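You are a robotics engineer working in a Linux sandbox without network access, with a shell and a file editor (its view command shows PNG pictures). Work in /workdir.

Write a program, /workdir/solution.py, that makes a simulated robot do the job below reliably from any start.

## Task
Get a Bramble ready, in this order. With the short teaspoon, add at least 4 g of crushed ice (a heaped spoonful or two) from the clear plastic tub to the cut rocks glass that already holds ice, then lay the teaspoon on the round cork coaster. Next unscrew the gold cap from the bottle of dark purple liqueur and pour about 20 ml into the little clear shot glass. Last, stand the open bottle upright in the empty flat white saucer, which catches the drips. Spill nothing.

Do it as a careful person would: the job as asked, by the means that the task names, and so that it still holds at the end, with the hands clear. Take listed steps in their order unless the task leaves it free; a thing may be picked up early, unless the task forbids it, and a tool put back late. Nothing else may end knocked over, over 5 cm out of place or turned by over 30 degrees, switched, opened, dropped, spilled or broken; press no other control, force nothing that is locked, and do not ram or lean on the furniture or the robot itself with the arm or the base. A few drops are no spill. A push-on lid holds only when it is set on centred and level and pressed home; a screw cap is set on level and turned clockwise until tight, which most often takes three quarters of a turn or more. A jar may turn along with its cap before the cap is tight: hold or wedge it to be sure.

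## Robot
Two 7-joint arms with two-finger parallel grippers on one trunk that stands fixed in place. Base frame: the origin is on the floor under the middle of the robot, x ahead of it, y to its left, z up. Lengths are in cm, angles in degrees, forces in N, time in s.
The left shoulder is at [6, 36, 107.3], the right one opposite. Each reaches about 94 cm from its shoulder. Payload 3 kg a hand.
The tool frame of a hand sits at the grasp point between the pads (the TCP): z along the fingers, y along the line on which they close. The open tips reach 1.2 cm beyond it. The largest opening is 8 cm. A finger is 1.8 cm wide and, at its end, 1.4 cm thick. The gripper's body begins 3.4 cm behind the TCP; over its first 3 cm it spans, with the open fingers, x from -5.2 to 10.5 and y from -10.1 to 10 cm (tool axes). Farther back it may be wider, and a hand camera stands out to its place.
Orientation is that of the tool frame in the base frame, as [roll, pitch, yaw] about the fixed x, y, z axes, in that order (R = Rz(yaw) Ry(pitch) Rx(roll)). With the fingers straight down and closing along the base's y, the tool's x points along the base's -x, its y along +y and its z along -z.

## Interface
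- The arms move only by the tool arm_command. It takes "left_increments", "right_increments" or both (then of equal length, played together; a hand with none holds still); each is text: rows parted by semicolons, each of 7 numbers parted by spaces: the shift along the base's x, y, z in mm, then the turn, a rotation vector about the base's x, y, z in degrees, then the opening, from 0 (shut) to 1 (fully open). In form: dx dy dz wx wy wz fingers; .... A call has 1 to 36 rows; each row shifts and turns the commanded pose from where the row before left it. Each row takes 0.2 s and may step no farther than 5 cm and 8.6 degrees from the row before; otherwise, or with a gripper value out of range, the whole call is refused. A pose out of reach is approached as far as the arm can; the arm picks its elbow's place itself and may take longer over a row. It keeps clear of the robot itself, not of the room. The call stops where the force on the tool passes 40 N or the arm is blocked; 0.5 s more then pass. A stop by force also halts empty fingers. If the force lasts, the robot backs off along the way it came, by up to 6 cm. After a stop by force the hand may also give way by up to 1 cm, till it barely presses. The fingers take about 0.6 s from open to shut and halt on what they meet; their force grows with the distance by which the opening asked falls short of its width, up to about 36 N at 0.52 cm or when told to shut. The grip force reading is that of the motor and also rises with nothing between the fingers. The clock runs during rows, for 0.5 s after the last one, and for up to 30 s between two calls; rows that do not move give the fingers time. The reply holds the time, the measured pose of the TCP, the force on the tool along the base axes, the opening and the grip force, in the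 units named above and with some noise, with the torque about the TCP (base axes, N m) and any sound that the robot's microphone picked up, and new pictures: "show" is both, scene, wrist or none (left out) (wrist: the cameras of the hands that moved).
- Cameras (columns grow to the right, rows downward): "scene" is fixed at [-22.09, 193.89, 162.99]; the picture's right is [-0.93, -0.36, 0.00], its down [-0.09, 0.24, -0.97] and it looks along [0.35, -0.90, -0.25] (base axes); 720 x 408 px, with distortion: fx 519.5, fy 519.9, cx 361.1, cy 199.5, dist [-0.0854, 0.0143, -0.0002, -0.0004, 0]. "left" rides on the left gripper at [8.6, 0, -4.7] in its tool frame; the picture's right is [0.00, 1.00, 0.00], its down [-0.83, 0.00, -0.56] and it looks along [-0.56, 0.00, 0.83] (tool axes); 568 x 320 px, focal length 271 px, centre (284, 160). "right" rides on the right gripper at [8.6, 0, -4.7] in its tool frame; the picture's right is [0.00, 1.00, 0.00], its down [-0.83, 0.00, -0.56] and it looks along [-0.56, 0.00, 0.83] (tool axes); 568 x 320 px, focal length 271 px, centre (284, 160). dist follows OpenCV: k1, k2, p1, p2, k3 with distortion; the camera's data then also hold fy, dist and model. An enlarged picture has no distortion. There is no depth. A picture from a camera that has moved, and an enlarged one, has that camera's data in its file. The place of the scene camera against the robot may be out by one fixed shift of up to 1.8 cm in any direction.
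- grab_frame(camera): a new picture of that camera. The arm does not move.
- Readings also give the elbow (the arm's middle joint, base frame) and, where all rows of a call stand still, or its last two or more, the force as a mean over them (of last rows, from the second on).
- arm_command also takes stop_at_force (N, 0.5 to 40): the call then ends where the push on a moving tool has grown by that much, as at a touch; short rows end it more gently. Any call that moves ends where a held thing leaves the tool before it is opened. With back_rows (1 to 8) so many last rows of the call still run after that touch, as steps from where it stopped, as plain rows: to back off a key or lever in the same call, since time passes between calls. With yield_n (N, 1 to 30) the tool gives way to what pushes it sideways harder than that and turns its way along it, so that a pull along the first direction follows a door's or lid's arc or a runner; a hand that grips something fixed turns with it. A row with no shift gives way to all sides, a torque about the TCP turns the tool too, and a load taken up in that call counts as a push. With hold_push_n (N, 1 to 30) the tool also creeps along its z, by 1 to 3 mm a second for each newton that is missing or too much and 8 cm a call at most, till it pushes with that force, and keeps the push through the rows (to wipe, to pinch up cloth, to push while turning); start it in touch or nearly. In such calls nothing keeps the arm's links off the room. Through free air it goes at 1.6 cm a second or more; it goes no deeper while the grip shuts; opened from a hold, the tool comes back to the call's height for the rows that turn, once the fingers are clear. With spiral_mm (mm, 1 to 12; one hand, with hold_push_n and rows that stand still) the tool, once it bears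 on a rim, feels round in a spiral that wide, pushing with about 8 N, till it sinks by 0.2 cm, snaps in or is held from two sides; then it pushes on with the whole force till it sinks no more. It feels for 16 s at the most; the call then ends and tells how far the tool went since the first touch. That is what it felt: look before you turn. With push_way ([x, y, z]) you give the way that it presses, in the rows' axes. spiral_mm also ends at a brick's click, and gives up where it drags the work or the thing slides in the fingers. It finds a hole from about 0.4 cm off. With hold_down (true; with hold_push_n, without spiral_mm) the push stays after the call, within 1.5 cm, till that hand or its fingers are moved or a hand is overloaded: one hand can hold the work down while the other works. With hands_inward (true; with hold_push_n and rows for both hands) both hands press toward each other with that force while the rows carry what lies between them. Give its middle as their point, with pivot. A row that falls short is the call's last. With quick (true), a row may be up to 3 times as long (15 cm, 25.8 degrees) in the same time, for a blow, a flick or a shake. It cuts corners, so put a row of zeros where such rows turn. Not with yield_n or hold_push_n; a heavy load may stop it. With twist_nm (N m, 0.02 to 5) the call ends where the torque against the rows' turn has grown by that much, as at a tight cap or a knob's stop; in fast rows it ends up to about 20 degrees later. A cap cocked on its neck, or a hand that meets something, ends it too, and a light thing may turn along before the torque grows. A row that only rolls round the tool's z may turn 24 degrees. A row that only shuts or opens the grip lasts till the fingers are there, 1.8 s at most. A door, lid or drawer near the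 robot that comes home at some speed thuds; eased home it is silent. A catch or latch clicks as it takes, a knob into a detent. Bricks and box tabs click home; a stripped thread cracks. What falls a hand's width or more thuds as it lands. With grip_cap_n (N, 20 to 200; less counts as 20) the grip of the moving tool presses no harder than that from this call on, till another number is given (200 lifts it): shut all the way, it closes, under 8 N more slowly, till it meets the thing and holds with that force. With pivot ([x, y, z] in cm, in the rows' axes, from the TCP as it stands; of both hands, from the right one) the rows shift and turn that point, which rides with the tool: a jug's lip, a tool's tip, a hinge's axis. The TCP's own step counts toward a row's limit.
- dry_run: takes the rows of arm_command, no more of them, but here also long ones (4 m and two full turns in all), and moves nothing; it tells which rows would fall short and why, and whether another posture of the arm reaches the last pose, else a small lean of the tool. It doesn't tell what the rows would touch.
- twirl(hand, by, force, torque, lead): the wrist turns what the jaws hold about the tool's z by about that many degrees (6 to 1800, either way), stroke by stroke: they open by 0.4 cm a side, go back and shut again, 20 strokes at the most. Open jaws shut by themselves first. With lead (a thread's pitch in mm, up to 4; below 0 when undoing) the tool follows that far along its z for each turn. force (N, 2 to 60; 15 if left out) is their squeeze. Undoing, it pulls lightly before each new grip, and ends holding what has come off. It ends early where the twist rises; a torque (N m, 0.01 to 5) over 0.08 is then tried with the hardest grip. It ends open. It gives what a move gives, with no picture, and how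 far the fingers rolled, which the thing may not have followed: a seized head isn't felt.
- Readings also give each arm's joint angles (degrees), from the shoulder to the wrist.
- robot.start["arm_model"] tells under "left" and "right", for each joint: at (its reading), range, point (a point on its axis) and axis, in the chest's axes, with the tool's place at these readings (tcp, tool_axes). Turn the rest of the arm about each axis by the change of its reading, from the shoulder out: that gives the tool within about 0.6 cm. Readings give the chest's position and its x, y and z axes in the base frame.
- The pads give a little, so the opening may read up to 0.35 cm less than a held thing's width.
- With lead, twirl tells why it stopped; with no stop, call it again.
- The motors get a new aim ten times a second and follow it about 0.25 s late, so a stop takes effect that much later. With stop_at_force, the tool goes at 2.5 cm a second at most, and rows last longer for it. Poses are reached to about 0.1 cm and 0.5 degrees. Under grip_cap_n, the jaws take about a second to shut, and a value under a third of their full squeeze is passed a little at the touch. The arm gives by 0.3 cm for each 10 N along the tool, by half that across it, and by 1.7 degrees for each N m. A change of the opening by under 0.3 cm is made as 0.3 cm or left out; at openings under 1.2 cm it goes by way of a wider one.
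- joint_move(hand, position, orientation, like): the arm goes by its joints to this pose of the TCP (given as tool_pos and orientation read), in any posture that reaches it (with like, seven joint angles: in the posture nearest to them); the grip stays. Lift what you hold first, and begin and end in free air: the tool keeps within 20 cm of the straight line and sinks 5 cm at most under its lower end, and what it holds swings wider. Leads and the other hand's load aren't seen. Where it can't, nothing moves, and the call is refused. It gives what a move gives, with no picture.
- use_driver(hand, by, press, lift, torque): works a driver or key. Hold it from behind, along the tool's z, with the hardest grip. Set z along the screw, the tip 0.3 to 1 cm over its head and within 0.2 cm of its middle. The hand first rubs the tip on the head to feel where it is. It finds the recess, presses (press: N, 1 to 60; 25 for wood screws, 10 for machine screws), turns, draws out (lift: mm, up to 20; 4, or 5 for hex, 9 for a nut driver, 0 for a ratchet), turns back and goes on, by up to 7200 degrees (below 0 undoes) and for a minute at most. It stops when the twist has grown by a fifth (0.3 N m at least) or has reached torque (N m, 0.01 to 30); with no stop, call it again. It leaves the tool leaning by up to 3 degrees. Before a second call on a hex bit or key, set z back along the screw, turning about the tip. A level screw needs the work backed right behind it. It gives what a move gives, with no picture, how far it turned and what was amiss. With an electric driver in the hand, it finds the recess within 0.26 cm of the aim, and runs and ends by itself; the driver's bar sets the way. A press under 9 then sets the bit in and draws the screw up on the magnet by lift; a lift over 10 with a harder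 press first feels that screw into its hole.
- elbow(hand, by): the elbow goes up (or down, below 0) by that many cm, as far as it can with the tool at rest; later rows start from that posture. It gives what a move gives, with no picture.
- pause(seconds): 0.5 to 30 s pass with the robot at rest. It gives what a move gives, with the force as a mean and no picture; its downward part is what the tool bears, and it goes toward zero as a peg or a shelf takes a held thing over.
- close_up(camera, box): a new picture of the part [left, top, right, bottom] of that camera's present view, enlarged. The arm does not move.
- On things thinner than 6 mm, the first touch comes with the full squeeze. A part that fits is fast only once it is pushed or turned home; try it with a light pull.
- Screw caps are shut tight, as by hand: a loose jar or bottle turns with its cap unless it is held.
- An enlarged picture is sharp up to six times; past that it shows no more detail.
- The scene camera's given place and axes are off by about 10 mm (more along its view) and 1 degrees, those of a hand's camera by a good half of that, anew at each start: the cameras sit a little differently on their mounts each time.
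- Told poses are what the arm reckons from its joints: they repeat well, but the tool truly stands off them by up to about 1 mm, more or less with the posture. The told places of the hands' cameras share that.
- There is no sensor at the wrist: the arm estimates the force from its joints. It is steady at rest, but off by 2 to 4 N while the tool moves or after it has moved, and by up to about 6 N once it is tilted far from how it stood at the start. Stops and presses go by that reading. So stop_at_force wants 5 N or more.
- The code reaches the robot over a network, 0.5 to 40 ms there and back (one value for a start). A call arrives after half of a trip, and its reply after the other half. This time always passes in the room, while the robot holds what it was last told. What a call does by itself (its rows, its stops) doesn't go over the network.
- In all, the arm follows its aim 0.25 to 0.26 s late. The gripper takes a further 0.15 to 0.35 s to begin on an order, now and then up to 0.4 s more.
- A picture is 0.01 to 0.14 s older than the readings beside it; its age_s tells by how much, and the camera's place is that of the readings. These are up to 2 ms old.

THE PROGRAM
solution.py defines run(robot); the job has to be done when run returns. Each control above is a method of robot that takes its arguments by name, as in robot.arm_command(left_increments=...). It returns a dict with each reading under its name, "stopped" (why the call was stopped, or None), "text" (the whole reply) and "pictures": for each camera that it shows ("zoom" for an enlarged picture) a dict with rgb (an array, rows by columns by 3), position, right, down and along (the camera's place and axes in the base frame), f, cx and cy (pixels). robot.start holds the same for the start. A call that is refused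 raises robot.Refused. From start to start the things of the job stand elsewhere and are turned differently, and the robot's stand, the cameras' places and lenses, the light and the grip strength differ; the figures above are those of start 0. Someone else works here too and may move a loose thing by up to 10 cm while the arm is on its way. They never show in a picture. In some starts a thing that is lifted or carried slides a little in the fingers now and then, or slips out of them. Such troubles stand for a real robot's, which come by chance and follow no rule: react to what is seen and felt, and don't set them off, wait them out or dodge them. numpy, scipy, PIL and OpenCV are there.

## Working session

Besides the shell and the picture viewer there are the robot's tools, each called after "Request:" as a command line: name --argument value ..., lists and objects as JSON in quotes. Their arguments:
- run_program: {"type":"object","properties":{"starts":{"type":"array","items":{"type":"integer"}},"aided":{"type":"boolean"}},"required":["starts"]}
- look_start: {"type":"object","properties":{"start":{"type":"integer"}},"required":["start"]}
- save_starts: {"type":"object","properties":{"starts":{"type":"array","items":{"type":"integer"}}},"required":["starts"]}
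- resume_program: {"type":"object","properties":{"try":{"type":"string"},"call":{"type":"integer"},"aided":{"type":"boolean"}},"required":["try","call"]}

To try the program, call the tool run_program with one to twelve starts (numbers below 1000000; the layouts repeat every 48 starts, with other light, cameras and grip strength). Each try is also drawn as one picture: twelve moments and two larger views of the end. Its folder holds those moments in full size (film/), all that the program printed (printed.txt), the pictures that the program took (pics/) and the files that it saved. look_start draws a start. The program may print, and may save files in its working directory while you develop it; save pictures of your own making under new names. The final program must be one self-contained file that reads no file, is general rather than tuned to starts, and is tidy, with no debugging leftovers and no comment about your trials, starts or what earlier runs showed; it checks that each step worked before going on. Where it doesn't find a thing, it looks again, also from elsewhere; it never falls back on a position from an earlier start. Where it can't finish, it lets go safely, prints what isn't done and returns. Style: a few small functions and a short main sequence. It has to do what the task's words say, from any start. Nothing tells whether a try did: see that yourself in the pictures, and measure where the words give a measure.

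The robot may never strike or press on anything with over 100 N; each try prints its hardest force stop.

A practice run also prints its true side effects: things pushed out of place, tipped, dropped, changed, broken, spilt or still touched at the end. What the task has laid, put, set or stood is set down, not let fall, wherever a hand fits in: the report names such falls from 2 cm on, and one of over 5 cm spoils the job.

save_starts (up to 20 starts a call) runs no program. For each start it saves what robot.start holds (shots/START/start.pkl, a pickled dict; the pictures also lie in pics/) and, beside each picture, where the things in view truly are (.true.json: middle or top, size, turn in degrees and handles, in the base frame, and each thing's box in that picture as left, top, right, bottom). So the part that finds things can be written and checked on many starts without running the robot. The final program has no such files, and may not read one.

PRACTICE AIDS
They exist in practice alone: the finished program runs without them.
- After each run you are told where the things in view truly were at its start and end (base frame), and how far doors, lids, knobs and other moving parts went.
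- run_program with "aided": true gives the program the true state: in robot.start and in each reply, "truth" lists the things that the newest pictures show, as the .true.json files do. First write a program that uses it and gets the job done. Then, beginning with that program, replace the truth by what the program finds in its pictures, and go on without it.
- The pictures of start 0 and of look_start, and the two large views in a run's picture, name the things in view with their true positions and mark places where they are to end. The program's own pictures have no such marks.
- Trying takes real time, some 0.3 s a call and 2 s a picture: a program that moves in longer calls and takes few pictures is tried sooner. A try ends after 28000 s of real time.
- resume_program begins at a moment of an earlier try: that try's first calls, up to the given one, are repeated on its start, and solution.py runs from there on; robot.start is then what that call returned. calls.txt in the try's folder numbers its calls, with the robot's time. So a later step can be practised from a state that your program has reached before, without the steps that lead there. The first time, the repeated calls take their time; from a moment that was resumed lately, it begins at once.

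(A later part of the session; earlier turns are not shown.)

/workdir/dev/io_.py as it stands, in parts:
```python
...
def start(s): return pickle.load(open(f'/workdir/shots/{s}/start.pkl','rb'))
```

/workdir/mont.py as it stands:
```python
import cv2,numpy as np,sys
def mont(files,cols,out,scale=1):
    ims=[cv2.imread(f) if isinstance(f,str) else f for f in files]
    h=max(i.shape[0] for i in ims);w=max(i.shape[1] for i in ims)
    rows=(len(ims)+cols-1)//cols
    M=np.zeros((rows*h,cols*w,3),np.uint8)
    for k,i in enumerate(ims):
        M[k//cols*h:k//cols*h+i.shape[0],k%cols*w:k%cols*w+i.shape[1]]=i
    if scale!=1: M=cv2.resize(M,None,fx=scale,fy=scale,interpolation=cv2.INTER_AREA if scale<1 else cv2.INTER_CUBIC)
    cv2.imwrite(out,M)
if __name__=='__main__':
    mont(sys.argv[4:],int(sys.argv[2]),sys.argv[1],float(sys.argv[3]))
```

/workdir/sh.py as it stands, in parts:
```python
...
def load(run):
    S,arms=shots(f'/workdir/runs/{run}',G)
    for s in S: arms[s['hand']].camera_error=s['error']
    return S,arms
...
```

```bash
cd /workdir; ls runs/063_start133/pics | head -150 | tr '\n' ' '; echo; ls runs/063_start133/film; cat lastpics.py
```

```text
000_left.json 000_left.png 000_right.json 000_right.png 000_scene.json 000_scene.png 001_left.json 001_left.png 002_right.json 002_right.png 007_left.json 007_left.png 011_left.json 011_left.png 016_left.json 016_left.png 024_right.json 024_right.png 028_right.json 028_right.png 033_right.json 033_right.png 041_left.json 041_left.png 051_left.json 051_left.png 052_zoom.json 052_zoom.png 055_zoom.json 055_zoom.png 063_left.json 063_left.png 065_left.json 065_left.png 073_left.json 073_left.png 097_left.json 097_left.png 099_left.json 099_left.png 1019_right.json 1019_right.png 1021_right.json 1021_right.png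 1023_right.json 1023_right.png 1029_left.json 1029_left.png 1041_left.json 1041_left.png 1047_left.json 1047_left.png 1051_left.json 1051_left.png 1055_left.json 1055_left.png 1059_left.json 1059_left.png 1063_left.json 1063_left.png 1069_left.json 1069_left.png 106_left.json 106_left.png 1073_left.json 1073_left.png 1088_left.json 1088_left.png 1100_left.json 1100_left.png 1117_left.json 1117_left.png 1131_left.json 1131_left.png 1135_left.json 1135_left.png 113_left.json 113_left.png 1140_left.json 1140_left.png 1144_left.json 1144_left.png 1148_left.json 1148_left.png 120_left.json 120_left.png 122_left.json 122_left.png 129_left.json 129_left.png 130_left.json 130_left.png 135_left.json 135_left.png 138_left.json 138_left.png 145_left.json 145_left.png 147_left.json 147_left.png 155_left.json 155_left.png 156_left.json 156_left.png 160_left.json 160_left.png 164_left.json 164_left.png 170_left.json 170_left.png 172_left.json 172_left.png 179_left.json 179_left.png 180_left.json 180_left.png 194_right.json 194_right.png 196_right.json 196_right.png 198_right.json 198_right.png 230_right.json 230_right.png 232_right.json 232_right.png 234_right.json 234_right.png 247_left.json 247_left.png 250_left.json 250_left.png 278_left.json 278_left.png 280_left.json 280_left.png 300_left.json 300_left.png 307_left.json 307_left.png 314_left.json 314_left.png 326_left.json 326_left.png 332_left.json 332_left.png 336_left.json 336_left.png 340_left.json 340_left.png 
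00_0s.png
01_57s.png
02_97s.png
03_147s.png
04_210s.png
05_291s.png
06_451s.png
07_622s.png
08_850s.png
09_994s.png
10_1164s.png
11_1339s.png
import sys,glob,cv2
from mont import mont
run,pat,a,b,cols=sys.argv[1:6]
F=[f for f in sorted(glob.glob(f'/workdir/runs/{run}/pics/*.png'),key=lambda f:int(f.split('/')[-1].split('_')[0])) if any(p in f.split('/')[-1] for p in pat.split(',')) and int(a)<=int(f.split('/')[-1].split('_')[0])<=int(b)]
F=F[::int(sys.argv[6]) if len(sys.argv)>6 else 1]
def L(f):
    im=cv2.imread(f); k=min(426/im.shape[1],240/im.shape[0]); im=cv2.resize(im,None,fx=k,fy=k,interpolation=cv2.INTER_AREA)
    im=cv2.copyMakeBorder(im,0,240-im.shape[0],0,426-im.shape[1],0); cv2.putText(im,f.split('/')[-1][:-4],(3,14),0,.5,(0,255,0),1); return im
mont([L(f) for f in F],int(cols),'/workdir/v/a.png')
```

View /workdir/runs/063_start133/film.png

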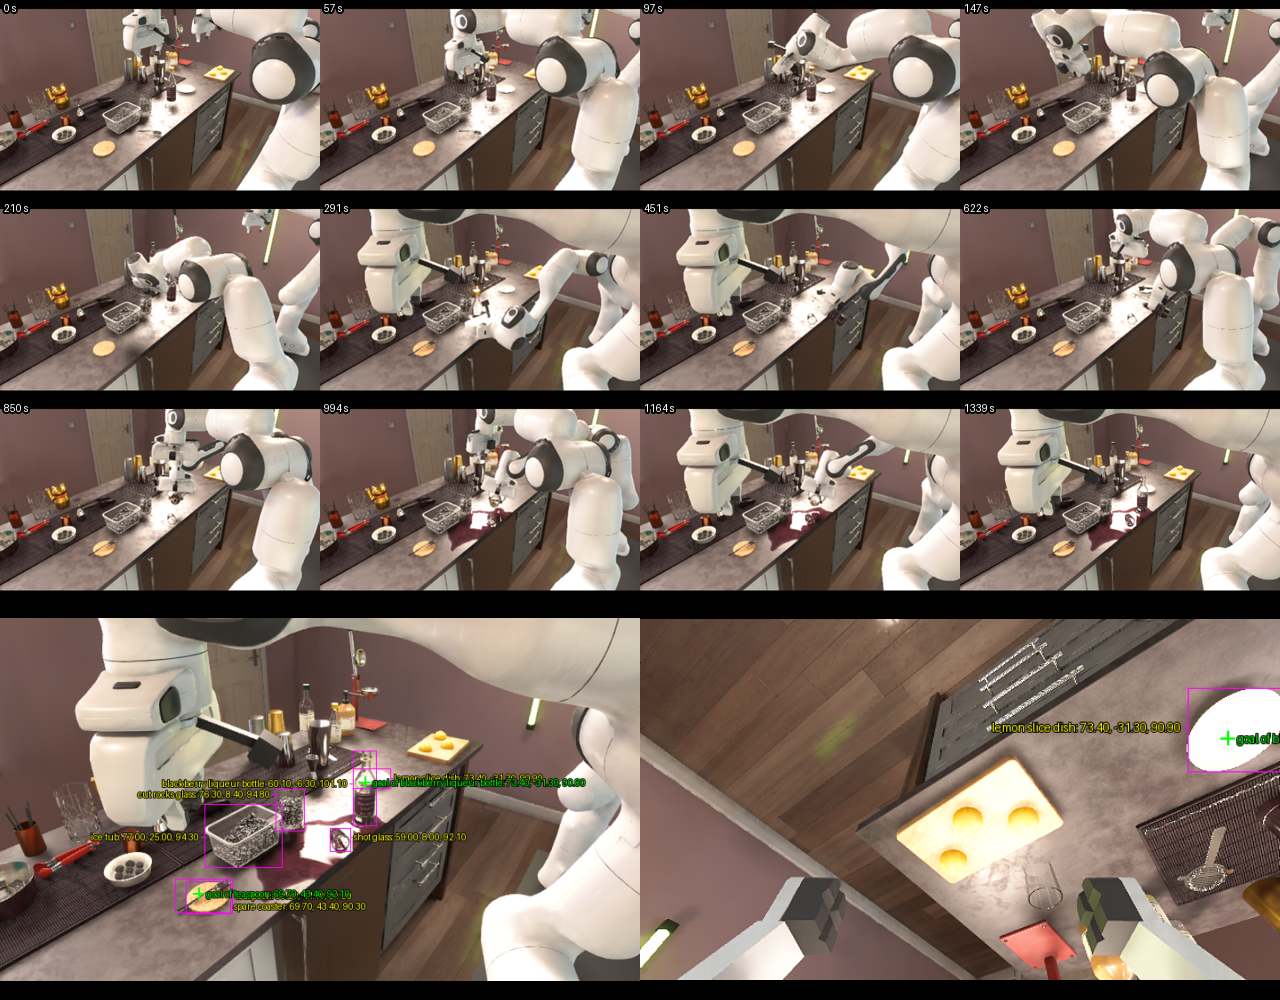

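```bash
cd /workdir; python3 lastpics.py 063_start133 left,right 194 280 3; python3 - <<'E'
import json
for n in ['194_right','196_right','198_right','230_right','232_right','234_right','247_left','250_left','278_left','280_left']:
    d=json.load(open(f'/workdir/runs/063_start133/pics/{n}.json'))
    print(n,{k:v for k,v in d.items() if k in('position','along')})
E
ls shots/133 2>/dev/null; ls shots | head -60 | tr '\n' ' '
```

```text
194_right {'position': [72.95, -26.43, 117.23], 'along': [0.0003, 0.8098, -0.5868]}
196_right {'position': [73.02, -22.32, 114.01], 'along': [-0.0002, 0.8089, -0.5879]}
198_right {'position': [72.98, -20.03, 113.03], 'along': [-0.0006, 0.8045, -0.594]}
230_right {'position': [46.72, 20.64, 117.05], 'along': [0.7804, -0.2119, -0.5882]}
232_right {'position': [50.32, 19.64, 114.11], 'along': [0.7817, -0.2051, -0.5889]}
234_right {'position': [52.93, 18.84, 113.09], 'along': [0.7742, -0.2114, -0.5967]}
247_left {'position': [57.03, 24.99, 125.97], 'along': [0.1881, -0.5278, -0.8283]}
250_left {'position': [51.45, 16.94, 125.93], 'along': [0.5629, 0.005, -0.8265]}
278_left {'position': [60.1, 8.84, 125.88], 'along': [0.1923, 0.5215, -0.8313]}
280_left {'position': [54.43, 16.91, 125.67], 'along': [0.5632, -0.0018, -0.8263]}
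0 1 10 11 12 13 14 15 16 17 18 19 2 20 21 22 23 24 25 26 27 28 29 3 30 31 32 33 34 35 36 37 38 39 4 40 41 42 43 5 6 7 8 9 
```

View /workdir/v/a.png

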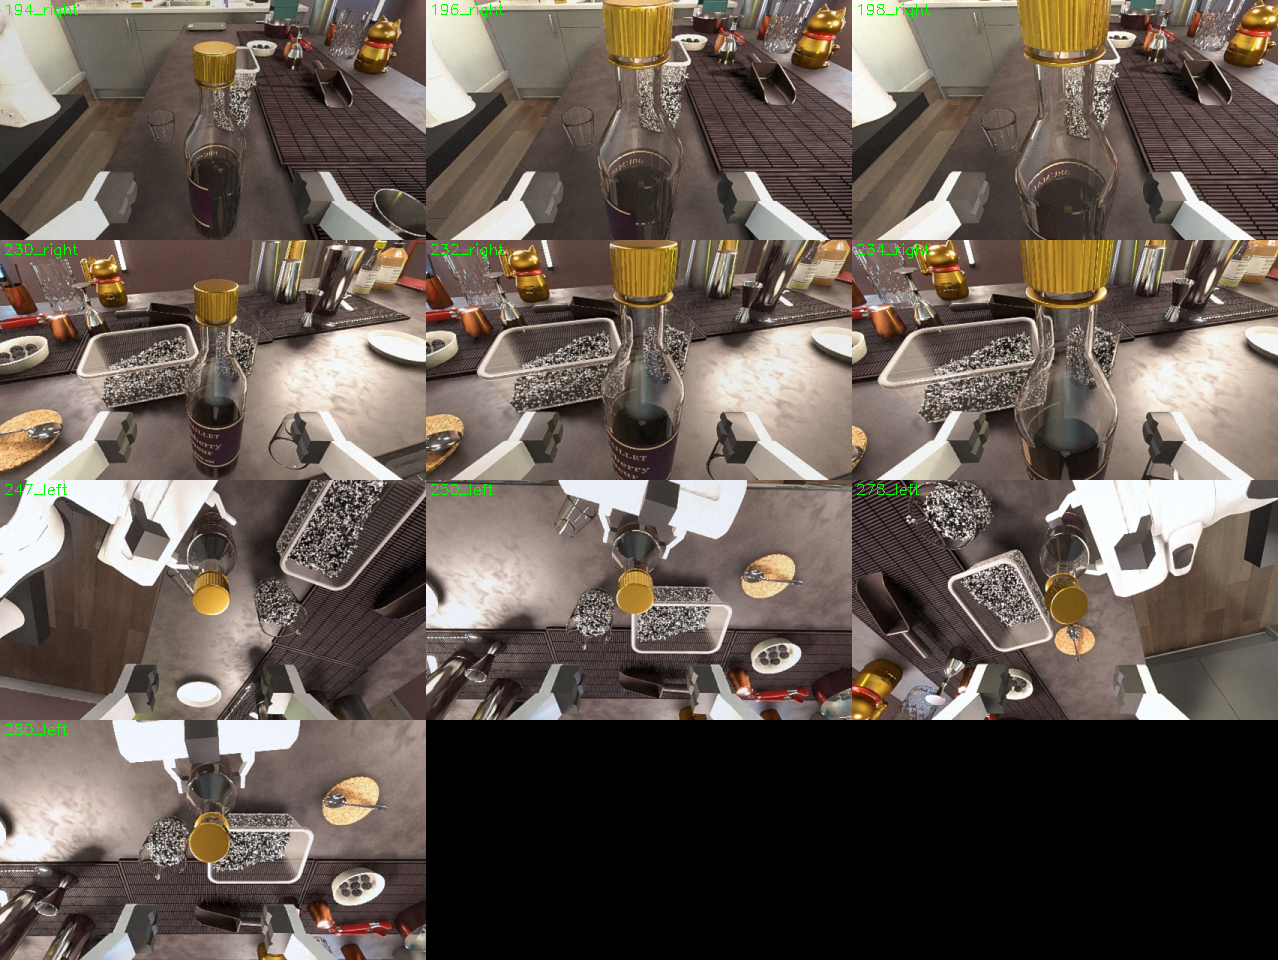

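```bash
cd /workdir; python3 - <<'E'
import cv2,numpy as np
R='runs/063_start133/pics/'
def crop(n,x0,y0,x1,y1,k=3):
    im=cv2.imread(R+n+'.png')[y0:y1,x0:x1]; im=cv2.resize(im,(426,426*(y1-y0)//(x1-x0)),interpolation=cv2.INTER_CUBIC); cv2.putText(im,n,(3,14),0,.5,(0,255,0),1); return im
a=[crop('230_right',320,190,450,320),crop('232_right',320,190,450,320),crop('234_right',340,190,470,320)]
b=[crop('198_right',130,110,260,240),crop('247_left',180,60,310,190),crop('250_left',140,0,270,130)]
cv2.imwrite('v/a.png',np.vstack([np.hstack(a),np.hstack(b)]))
E
ls shots/37/pics; python3 - <<'E'
import json
d=json.load(open('/workdir/shots/37/pics/000_scene.true.json'))
print(d if not isinstance(d,list) else '\n'.join(str({k:v for k,v in t.items() if k!='box'}) for t in d))
E
```

```text
000_left.json
000_left.png
000_left.true.json
000_right.json
000_right.png
000_right.true.json
000_scene.json
000_scene.png
000_scene.true.json
{'time_s': 0.0, 'things': [{'name': 'teaspoon', 'centre': [61.7, 21.7, 90.7], 'size': [14.0, 2.9, 1.4], 'yaw': -155.0, 'tilt': 0, 'foot_top_z': [90.0, 91.4], 'handles': [[63.4, 22.5, 90.7]], 'box': [301, 286, 377, 299]}, {'name': 'ice tub', 'centre': [77.0, 25.0, 94.3], 'size': [17.8, 12.6, 8.6], 'yaw': 90.0, 'tilt': 0, 'foot_top_z': [90.0, 98.6], 'box': [211, 215, 320, 292]}, {'name': 'cut rocks glass', 'centre': [76.3, 8.4, 94.8], 'size': [8.2, 8.2, 9.6], 'yaw': 58.0, 'tilt': 0, 'foot_top_z': [90.0, 99.6], 'box': [314, 202, 353, 258]}, {'name': 'spare coaster', 'centre': [69.7, 43.4, 90.3], 'size': [10.0, 10.0, 0.6], 'yaw': 122.0, 'tilt': 0, 'foot_top_z': [90.0, 90.6], 'box': [170, 303, 236, 338]}, {'name': 'blackberry liqueur bottle', 'centre': [72.9, -13.0, 101.1], 'size': [6.0, 6.0, 22.3], 'yaw': -130.0, 'tilt': 0, 'foot_top_z': [90.0, 112.3], 'box':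 [396, 145, 424, 234]}, {'name': 'shot glass', 'centre': [63.3, 1.9, 93.0], 'size': [5.0, 4.9, 6.0], 'yaw': -146.0, 'tilt': 0, 'foot_top_z': [90.0, 96.0], 'box': [390, 227, 415, 263]}, {'name': 'lemon slice dish', 'centre': [73.4, -31.3, 90.9], 'size': [13.6, 13.3, 1.8], 'yaw': -74.0, 'tilt': 0, 'foot_top_z': [90.0, 91.8], 'box': [425, 200, 477, 220]}, {'name': 'lid', 'centre': [72.9, -13.0, 111.6], 'size': [3.1, 3.1, 2.0], 'yaw': -130.0, 'tilt': 0, 'foot_top_z': [110.6, 112.6], 'box': [405, 135, 419, 146]}]}
```

View /workdir/v/a.png

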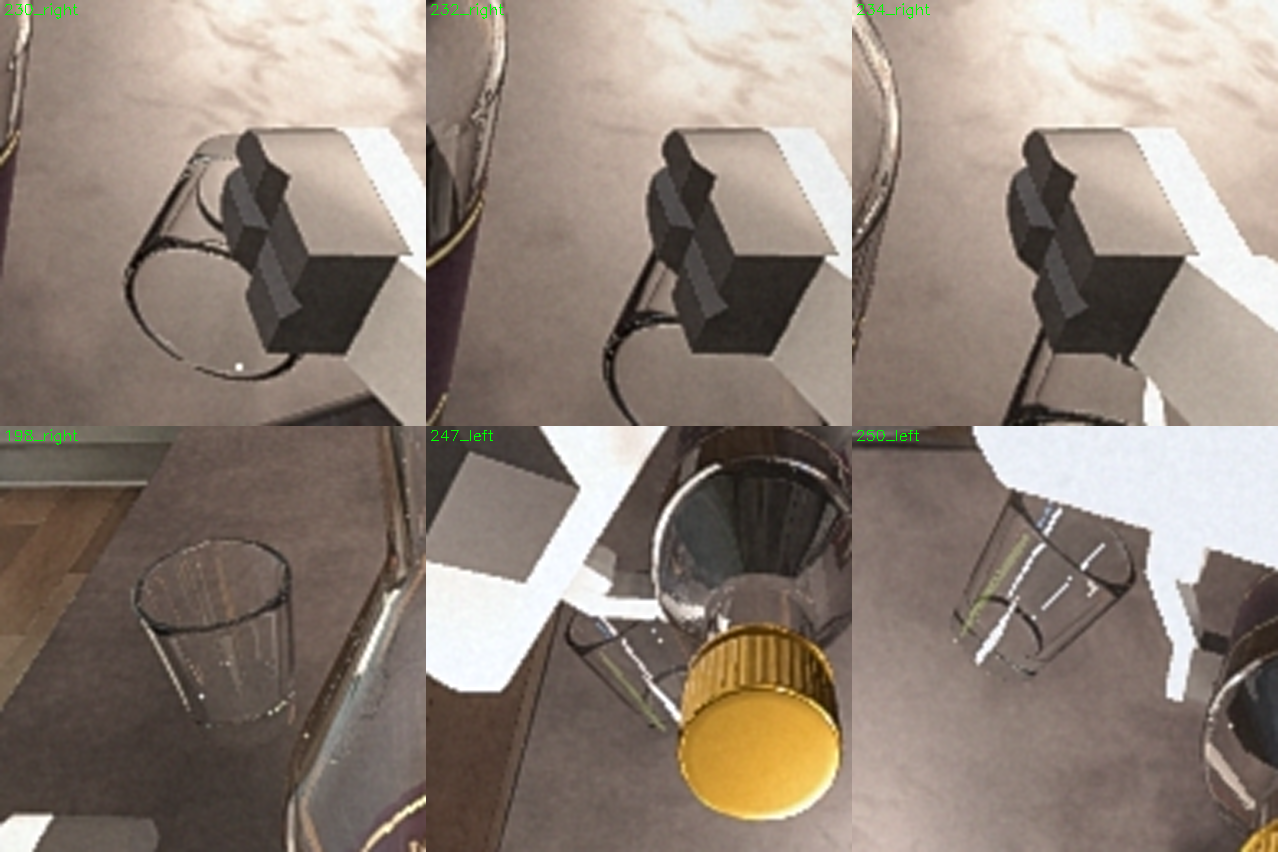

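```bash
cd /workdir; cat > solution.py <<'E'
def run(robot):
    print({k: robot.start[k] for k in ("right_tool_pos", "right_orientation", "right_width", "stopped")})
    for camera in ("scene", "left", "right"):
        truth = robot.grab_frame(camera=camera).get("truth")
        for thing in truth or []:
            print(camera, {k: thing[k] for k in thing if k in ("name", "centre", "tilt", "foot_top_z")} if isinstance(thing, dict) else thing)
E
cat level.py; cat t94.py; cat t96.py; cat mockall.sh; cat build.sh
```

```text
"""python3 level.py run-prefix : measures the level again from the saved close-ups, with the glass fitted in 3D"""
import json,glob,copy,sys,re
from sh import *
S,arms=load('044_start75'); P0=S[-1]['P']
for a in arms.values(): a.camera_error=np.zeros(6)
def pic(f):
    d=json.load(open(f[:-4]+'.json'))
    P=copy.copy(P0); P.rgb=cv2.imread(f)[:,:,::-1].copy(); P.focal=d['f']; P.middle=np.array([d['cx'],d['cy']])
    P.told=np.array(d['position']),np.array([d['right'],d['down'],d['along']]); P.tool=P.told[1].T@CAMERA_AXES; P.in_front=np.zeros((0,4)); return P
ims=[]
for r in sorted(glob.glob(f'/workdir/runs/{sys.argv[1]}_start*'),key=lambda x:int(x.split('start')[1])):
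    k=int(r.split('start')[1]); F=sorted(glob.glob(r+'/pics/*zoom.png'),key=lambda f:int(f.split('/')[-1].split('_')[0])); P=[pic(f) for f in F]
    P=[p for p in P if np.linalg.norm(p.told[0]-P[-1].told[0])<.3 and p.rgb.shape==P[-1].rgb.shape and abs(p.middle-P[-1].middle).max()<6]
    p=P[1]; ray=np.array([(p.rgb.shape[1]/2-p.middle[0])/p.focal,(p.rgb.shape[0]/2-p.middle[1])/p.focal,1])@p.told[1]
    from io_ import things
    try: g=things(k%48)['shot glass']['centre']
    except Exception: g=json.load(open('/workdir/v/glass.json'))[str(k%48)]
    pos,sc=shifted([p],'shot glass',over(g),np.eye(3),(1,1,.8),.2)
    dz=pos[2]-COUNTER
    V=[]
    for q in P: q.told=(q.told[0]-dz*UP,q.told[1])
    bg=wall_brightness(P[1],pos)
    V=[millilitres(liquid_depth(bg-wall_brightness(q,pos))) for q in P[-9:]]
    print(k,'dz %.2f fit %.2f'%(dz,sc),np.round(V,1),re.findall(r'(\d+) ml',open(r+'/printed.txt').read()))
    q=P[-1]; im=q.rgb.copy(); side=np.cross(UP,toward(bearing(q.told[0]-pos)))
    for ml,c in((15,(255,0,0)),(20,(0,255,0)),(25,(255,0,0))):
        d=DEPTHS[np.argmin(abs(millilitres(DEPTHS)-ml))]
        for s in(-1,1):
            a,b=q.pixels(np.array([over(pos,GLASS_FLOOR+d)+s*w*side for w in(1.6+.13*d,3.2)])).astype(int); cv2.line(im,tuple(a.tolist()),tuple(b.tolist()),c,1)
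    c=q.pixels(over(pos,3.2)); h=q.focal*4.2/np.linalg.norm(q.told[0]-pos)*1.15
    M=np.float32([[-150/h,0,150+150*c[0]/h],[0,-150/h,150+150*c[1]/h]])
    ims.append(lab(cv2.warpAffine(im,M,(300,300),flags=cv2.INTER_CUBIC),str(k)))
mont(ims,6,'/workdir/v/a.png')
import json,glob,cv2,numpy as np,sys,os
out=[]
for r in sorted(glob.glob('runs/'+sys.argv[1]+'_start*')):
    calls=[l.split() for l in open(r+'/calls.txt') if l[0].isdigit()]
    tw=[i for i,c in enumerate(calls) if c[3]=='twirl'][-1]
    shots=[i for i,c in enumerate(calls) if c[3] in('grab_frame','close_up')]
    k=[j for j,i in enumerate(shots) if i>tw][0]
    pics=sorted(f for f in glob.glob(r+'/pics/*.png') if not os.path.basename(f).startswith('000'))
    f=pics[k]; im=cv2.imread(f); cv2.putText(im,f[5:],(5,20),0,.6,(0,0,255),2); out.append(cv2.resize(im,(426,240)))
    print(f,len(shots),len(pics))
while len(out)%4: out.append(out[0]*0)
cv2.imwrite('v/a.png',np.vstack([np.hstack(out[i:i+4]) for i in range(0,len(out),4)]))
"""spoon over the rocks glass: before and after each tipping"""
import json,glob,cv2,numpy as np,sys,os
rows=[]
for r in sorted(glob.glob('runs/'+sys.argv[1]+'_start*'),key=lambda x:int(x.split('start')[1])):
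    calls=[l.split() for l in open(r+'/calls.txt') if l[0].isdigit()]
    tw=[i for i,c in enumerate(calls) if c[3]=='twirl'][0]
    shots=[i for i,c in enumerate(calls) if c[3] in('grab_frame','close_up')]
    pics=sorted((f for f in glob.glob(r+'/pics/*.png') if not os.path.basename(f).startswith('000')),key=lambda f:int(os.path.basename(f).split('_')[0]))
    out=[]
    for p in [i for i,c in enumerate(calls[:tw]) if c[3]=='pause']:
        k=[j for j,i in enumerate(shots) if i>p][0]
        for f in pics[k-1:k+1]:
            im=cv2.imread(f)[30:240,190:380].copy(); cv2.putText(im,r.split('start')[1],(3,16),0,.6,(0,255,0),2); out.append(im)
    print(r,len(out)//2,'tips')
    rows+=out
while len(rows)%8: rows.append(rows[0]*0)
cv2.imwrite('v/a.png',np.vstack([np.hstack(rows[i:i+8]) for i in range(0,len(rows),8)]))
export OMP_NUM_THREADS=1 OPENBLAS_NUM_THREADS=1
python3 dev/mock.py $@ $(seq 0 15) > /tmp/ma.txt & python3 dev/mock.py $@ $(seq 16 31) > /tmp/mb.txt; wait; cat /tmp/ma.txt /tmp/mb.txt > /tmp/mall.txt; grep -E "^[0-9]+ (ok|FAIL)" /tmp/mall.txt
cat dev/p1_motion.py dev/p2_camera.py dev/p2b_vision.py dev/p2c_looks.py dev/p3_job.py > solution.py
```

Request:
resume_program --try "063_start133" --call 176 --aided true

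```text
start 133: the program ran to its end; ended at 258 s after 3 calls; force stops 0; side effects: tasting glass tipped; tasting glass was pushed out of place; liqueur is still touched; picture: runs/064_start133/film.png
truly, at the start (base frame, cm): teaspoon middle [61.7, 21.7, 90.7], turned -155.0 degrees; ice tub middle [77.0, 25.0, 94.3], turned 90.0 degrees; cut rocks glass middle [76.3, 8.4, 94.8], turned 58.0 degrees; spare coaster middle [69.7, 43.4, 90.3], turned 122.0 degrees; blackberry liqueur bottle middle [72.9, -13.0, 101.1], turned -130.0 degrees; shot glass middle [63.3, 1.9, 93.0], turned -147.0 degrees; lemon slice dish middle [73.4, -31.3, 90.9], turned -74.0 degrees; lid middle [72.9, -13.0, 111.6], turned -130.0 degrees
truly, at the end (base frame, cm): teaspoon middle [69.8, 44.1, 91.2], turned -100.0 degrees; ice tub middle [77.0, 25.0, 94.3], turned 90.0 degrees; cut rocks glass middle [76.3, 8.4, 94.8], turned 58.0 degrees; spare coaster middle [69.7, 43.4, 90.3], turned 122.0 degrees; blackberry liqueur bottle middle [59.9, 16.9, 105.5], turned -155.0 degrees; shot glass middle [58.6, 6.4, 92.1], turned -136.0 degrees; lid middle [60.0, 16.9, 116.0], turned -155.0 degrees; bar mat middle [98.8, 18.0, 90.5], turned 90.0 degrees
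92.1]}
scene {'name': 'ice tub', 'centre': [77.0, 25.0, 94.3], 'tilt': 0, 'foot_top_z': [90.0, 98.6]}
scene {'name': 'cut rocks glass', 'centre': [76.3, 8.4, 94.8], 'tilt': 0, 'foot_top_z': [90.0, 99.6]}
scene {'name': 'spare coaster', 'centre': [69.7, 43.4, 90.3], 'tilt': 0, 'foot_top_z': [90.0, 90.6]}
scene {'name': 'blackberry liqueur bottle', 'centre': [59.9, 17.0, 105.5], 'tilt': 1, 'foot_top_z': [94.3, 116.7]}
scene {'name': 'shot glass', 'centre': [58.6, 6.4, 92.1], 'tilt': 83, 'foot_top_z': [88.8, 95.4]}
scene {'name': 'lemon slice dish', 'centre': [73.4, -31.3, 90.9], 'tilt': 0, 'foot_top_z': [90.0, 91.8]}
scene {'name': 'lid', 'centre': [60.0, 16.9, 116.0], 'tilt': 1, 'foot_top_z': [115.0, 117.0]}
scene {'name': 'bar mat', 'centre': [98.8, 18.0, 90.5], 'tilt': 0, 'foot_top_z': [90.0, 91.0]}
left {'name': 'teaspoon', 'centre': [69.8, 44.1, 91.2], 'tilt': 1, 'foot_top_z': [90.4, 92.1]}
left {'name': 'ice tub', 'centre': [77.0, 25.0, 94.3], 'tilt': 0, 'foot_top_z': [90.0, 98.6]}
left {'name': 'cut rocks glass', 'centre': [76.3, 8.4, 94.8], 'tilt': 0, 'foot_top_z': [90.0, 99.6]}
left {'name': 'spare coaster', 'centre': [69.7, 43.4, 90.3], 'tilt': 0, 'foot_top_z': [90.0, 90.6]}
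left {'name': 'blackberry liqueur bottle', 'centre': [59.9, 16.9, 105.5], 'tilt': 1, 'foot_top_z': [94.3, 116.7]}
left {'name': 'shot glass', 'centre': [58.6, 6.4, 92.1], 'tilt': 83, 'foot_top_z': [88.8, 95.4]}
left {'name': 'lemon slice dish', 'centre': [73.4, -31.3, 90.9], 'tilt': 0, 'foot_top_z': [90.0, 91.8]}
left {'name': 'lid', 'centre': [60.0, 16.9, 116.0], 'tilt': 1, 'foot_top_z': [115.0, 117.0]}
left {'name': 'bar mat', 'centre': [98.8, 18.0, 90.5], 'tilt': 0, 'foot_top_z': [90.0, 91.0]}
right {'name': 'teaspoon', 'centre': [69.8, 44.1, 91.2], 'tilt': 1, 'foot_top_z': [90.4, 92.1]}
right {'name': 'ice tub', 'centre': [77.0, 25.0, 94.3], 'tilt': 0, 'foot_top_z': [90.0, 98.6]}
right {'name': 'cut rocks glass', 'centre': [76.3, 8.4, 94.8], 'tilt': 0, 'foot_top_z': [90.0, 99.6]}
right {'name': 'spare coaster', 'centre': [69.7, 43.4, 90.3], 'tilt': 0, 'foot_top_z': [90.0, 90.6]}
right {'name': 'blackberry liqueur bottle', 'centre': [59.9, 16.9, 105.5], 'tilt': 1, 'foot_top_z': [94.3, 116.7]}
right {'name': 'shot glass', 'centre': [58.6, 6.4, 92.1], 'tilt': 83, 'foot_top_z': [88.8, 95.4]}
right {'name': 'lid', 'centre': [60.0, 16.9, 116.0], 'tilt': 1, 'foot_top_z': [115.0, 117.0]}
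right {'name': 'bar mat', 'centre': [98.8, 18.0, 90.5], 'tilt': 0, 'foot_top_z': [90.0, 91.0]}
```

```bash
cd /workdir; bash build.sh; head -1 runs/064_start133/printed.txt; cat dev/mock.py; nproc; (timeout 500 python3 level.py 063)
```

```text
{'right_tool_pos': [59.94, 16.87, 107.24], 'right_orientation': [-178.3, -87.9, 68.3], 'right_width': 5.78, 'stopped': None}
"""kinematic mock: python3 dev/mock.py starts..."""
import sys,time,traceback; sys.path.insert(0,'/workdir/dev')
import numpy as np
from scipy.spatial.transform import Rotation
from io_ import things,start
NAMES={'teaspoon':'teaspoon','ice tub':'tub','cut rocks glass':'rocks glass','spare coaster':'coaster','blackberry liqueur bottle':'bottle','shot glass':'shot glass','lemon slice dish':'saucer'}
def build(s):
    G={}
    exec(open('/workdir/dev/p1_motion.py').read(),G)
    exec(open('/workdir/dev/p2_camera.py').read(),G)
    T=things(s)
    exec(open('/workdir/dev/trace.py').read(),G); G['VERBOSE'][0]=V
    def survey(bar):
        G['BAR']=bar
        bar.places={v:(*T[k]['centre'][:2],T[k]['yaw'] if v in('tub','teaspoon') else 0) for k,v in NAMES.items()}
        t=bar.places['tub']; h=(t[2]%180)-90
        bar.edge=(*(G['over'](t)-24*G['toward'](h))[:2],h); al=[bar.along_and_depth(q)[0] for q in bar.places.values()]; bar.fence(min(al)-25,max(80,max(a+G['SHAPES'][n][0] for a,n in zip(al,bar.places))+3))
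    exec(open('/workdir/dev/p2b_vision.py').read(),G); exec(open('/workdir/dev/p2c_looks.py').read(),G)
    G['survey']=survey
    G['find']=lambda bar,name,arm=None,looks=8: bar.places[name]
    G['sight']=lambda *a: True
    G['snapshot']=G['close_up']=lambda *a: None; G['refit']=lambda *a: 1
    G['shifted']=lambda P,n,e,*a:(e,n=='cap')
    G['ice_sites']=lambda arm:[np.array([x,y,z]) for x,y,z in[(x,y,z) for (x,y),z in zip(G['product']((-4,-3,-2,0,2,3,4),(-2,0,2)),(6.6,6.,5.8,6.4,6.,5.8,5.8,5.6,5.,4.8,4.6,4.2,4.2,3.8,2.8,4.,2.8,2.8,3.4,2.8,2.8))]]
    L=[0]
    def sl(arm):
        if traceback.extract_stack()[-2].name=='recover': return 0
        L[0]^=1; return L[0]
    G['spoonfuls']=sl
    exec(compile(open('/workdir/dev/p3_job.py').read(),'/workdir/dev/p3_job.py','exec'),G)
    G['trickle']=lambda holder,watcher,glass,way,t: (print('   way',way,holder.read('joint angles').round(),watcher.read('joint angles').round()) if V else 0, holder.follow([G['pouring_pose'](holder,glass,way,90)]))
    return G
class Robot:
    class Refused(Exception): pass
    def __init__(s,k,G):
        s.start=start(k); s.G=G; s.r={a:b for a,b in s.start.items() if a!='pictures'}; s.r['stopped']=None
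        s.L={h:G['Linkage'](s.start,h) for h in('left','right')}
    def set(s,h,q):
        p,R,_,_=s.L[h].forward(q[None]); s.r=dict(s.r)
        s.r[h+'_joint angles']=q; s.r[h+'_tool_pos']=p[0]; s.r[h+'_orientation']=Rotation.from_matrix(R[0]).as_euler('xyz',degrees=True)
    def arm_command(s,left_increments=None,right_increments=None,**kw):
        h='left' if left_increments else 'right'
        rows=np.array([[float(v) for v in r.split()] for r in (left_increments or right_increments).split(';')])
        p=np.array(s.r[h+'_tool_pos']); R=Rotation.from_euler('xyz',s.r[h+'_orientation'],degrees=True).as_matrix(); q=np.array(s.r[h+'_joint angles'])[None]
        for r in rows:
            assert np.linalg.norm(r[:3])<=50 and np.linalg.norm(r[3:6])<=8.6
            p=p+r[:3]/10; R=Rotation.from_rotvec(r[3:6],degrees=True).as_matrix()@R
            q,ok=s.L[h].solve(q,p[None],R[None],3,7)
        s.set(h,q[0]); o=rows[-1][6]; w=s.r[h+'_width']
        if o>0: s.r[h+'_width']=8*o
        elif w>7.9: s.r[h+'_width']=5.8
        elif abs(w-4.8)<.01: s.r[h+'_width']=2.7
        elif abs(w-2.8)<.01: s.r[h+'_width']=.6
        s.r['time']+=.5+.2*len(rows); return s.r
    def dry_run(s,left_increments=None,right_increments=None):
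        h='left' if left_increments else 'right'
        rows=np.array([[float(v) for v in r.split()] for r in (left_increments or right_increments).split(';')])
        p=np.array(s.r[h+'_tool_pos']); R=Rotation.from_euler('xyz',s.r[h+'_orientation'],degrees=True).as_matrix(); q=np.array(s.r[h+'_joint angles'])[None]
        for k,r in enumerate(rows):
            n=int(max(np.linalg.norm(r[:3])/25,np.linalg.norm(r[3:6])/6))+1
            for _ in range(n):
                p=p+r[:3]/10/n; R=Rotation.from_rotvec(r[3:6]/n,degrees=True).as_matrix()@R
                q,ok=s.L[h].solve(q,p[None],R[None],3,7)
                if not ok[0]: return {h+' hand would fall short':'row %d'%k,'text':'row %d'%k}
        return {}
    def joint_move(s,hand,position,orientation,like):
        s.set(hand,np.array(like)); s.r['time']+=2.5; return s.r
    def pause(s,seconds): return s.r
    def twirl(s,hand,**kw): s.r=dict(s.r); s.r[hand+'_width']=2.98; s.r['time']+=33; return s.r
V='-v' in sys.argv
if __name__=='__main__':
    import io,contextlib
    for k in [int(a) for a in sys.argv[1:] if a!='-v']:
        G=build(k); r=Robot(k,G); t=time.time(); buf=io.StringIO()
        try:
            with contextlib.redirect_stdout(sys.stdout if V else buf): G['run'](r)
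            print(k,'ok' if 'Not done' not in buf.getvalue() else 'FAIL',round(r.r['time']),'cpu %.0f'%(time.time()-t),[l for l in buf.getvalue().split('\n') if l[:4] in('Setb','Not ')],flush=True)
        except Exception as e:
            tb=traceback.extract_tb(e.__traceback__)
            print(k,'FAIL',repr(e),[f'{f.name}:{f.lineno}' for f in tb[2:]],flush=True)
2
133 dz 0.82 fit 0.29 [28.9 28.9 28.9 28.9 28.9 28.9 28.9 28.9 28.9] []
134 dz 0.47 fit 0.85 [ 3.   3.7  5.4 10.2 11.8 15.  17.1 18.4 19.2] ['19']
135 dz -0.07 fit 0.70 [ 0.   5.4  9.8 11.8 14.6 15.4 17.1 18.8 19.2] ['20']
136 dz -0.16 fit 0.81 [ 3.7  4.   5.4  7.6 12.6 15.4 17.1 19.7 21. ] ['20']
137 dz 0.40 fit 0.74 [ 4.   5.4  8.7 10.6 13.  14.2 16.3 18.8 20.1] ['21']
138 dz -0.13 fit 0.79 [ 4.7  3.3  5.8  9.5 11.4 12.6 13.8 17.5 18.8] ['20']
139 dz -0.20 fit 0.85 [ 7.2  8.3  9.5 11.8 13.4 15.  15.8 20.1 21. ] ['21']
140 dz 0.38 fit 0.84 [ 5.8  9.1  9.5 13.  13.4 15.  16.3 18.8 20.1] ['21']
141 dz -0.33 fit 0.68 [17.1 17.1 17.1 17.1 17.1 17.1 17.1 21.  23.7] ['23']
142 dz 0.04 fit 0.58 [ 5.4  6.9  9.8 11.8 14.2 15.4 17.1 17.9 18.8] ['19']
143 dz 0.40 fit 0.77 [ 9.8 11.8 13.8 14.6 15.4 16.3 17.9 20.6 21. ] ['21']
144 dz 0.33 fit 0.81 [ 7.2  9.1  9.8 12.6 15.4 16.7 17.5 18.4 18.4] ['18']
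```

View /workdir/v/a.png

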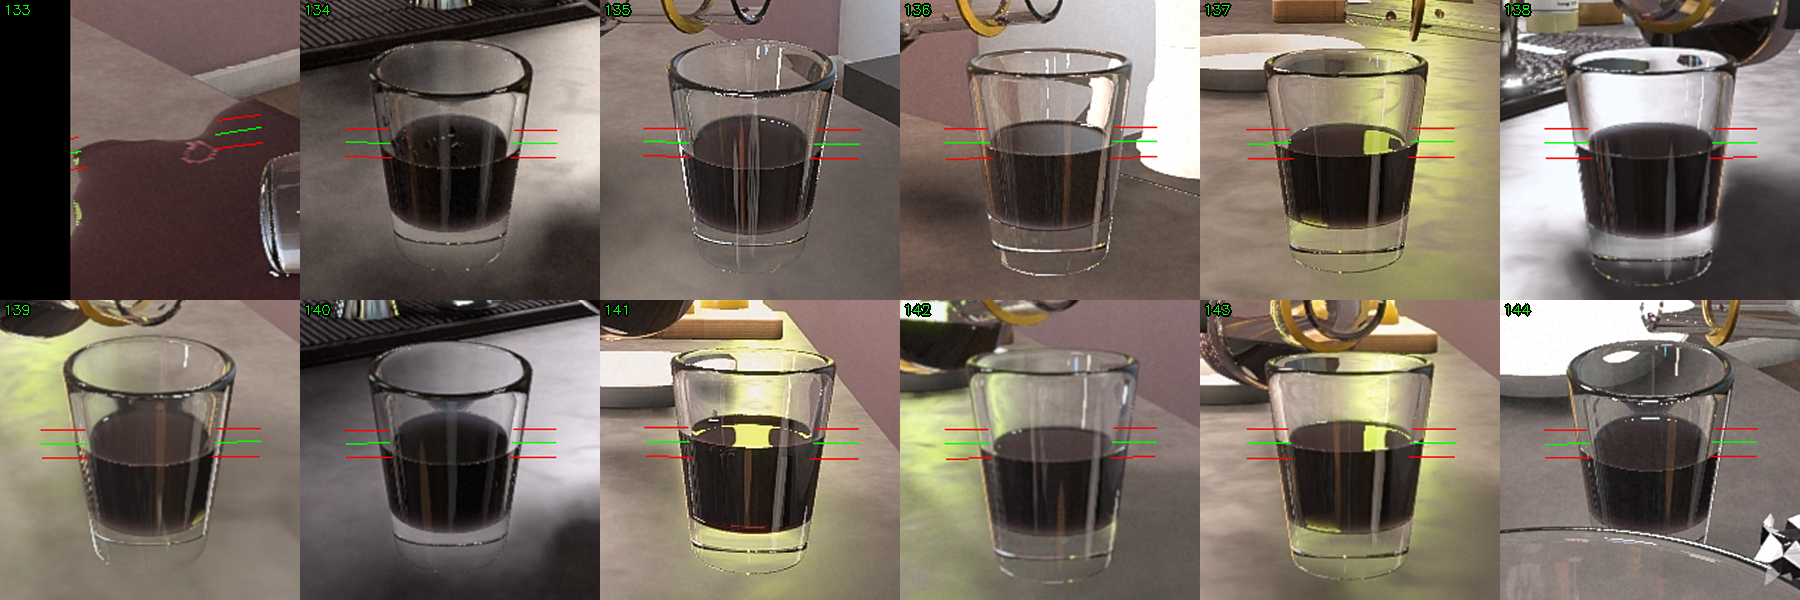

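```bash
cd /workdir; cat runs/0[4-6]*/printed.txt | grep -a "^Setback" | sed 's/row [0-9]*/row N/' | cut -c1-150 | sort | uniq -c | sort -rn | head -30; grep -al "right hand): the held thing\|bottle has slipped" runs/*/printed.txt; for s in 139 141; do cat runs/063_start$s/printed.txt; done; python3 t96.py 063
```

```text
     17 Setback: the left arm has no clear way.
      7 Setback: the right arm has no clear way.
      7 Setback: the bottle has slid in the fingers.
      6 Setback: the left arm did not get there: stopped in row N (left hand): the held thing left the tool; the commanded pose is now the measured one.
      5 Setback: the shot glass is not to be found.
      3 Setback: the teaspoon has been moved.
      3 Setback: the shot glass is not under the bottle.
      3 Setback: the right arm did not get there: stopped in row N (right hand): the held thing left the tool; the commanded pose is now the measured one.
      2 Setback: the level in the shot glass does not rise.
      2 Setback: the cap does not come off.
      1 Setback: the teaspoon has slipped out.
      1 Setback: the teaspoon does not stay in one place.
      1 Setback: the shot glass has been moved.
      1 Setback: the saucer has been moved.
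      1 Setback: the cap has slipped out.
runs/019_start8/printed.txt
runs/035_start8/printed.txt
runs/046_start88/printed.txt
runs/047_start108/printed.txt
runs/063_start133/printed.txt
Setback: the left arm did not get there: stopped in row 4 (left hand): the held thing left the tool; the commanded pose is now the measured one.
Done: the ice is in, and 21 ml are poured.
Setback: the level in the shot glass does not rise.
Done: the ice is in, and 23 ml are poured.
runs/063_start133 2 tips
runs/063_start134 2 tips
runs/063_start135 2 tips
runs/063_start136 2 tips
runs/063_start137 2 tips
runs/063_start138 2 tips
runs/063_start139 2 tips
runs/063_start140 2 tips
runs/063_start141 2 tips
runs/063_start142 2 tips
runs/063_start143 2 tips
runs/063_start144 2 tips
```

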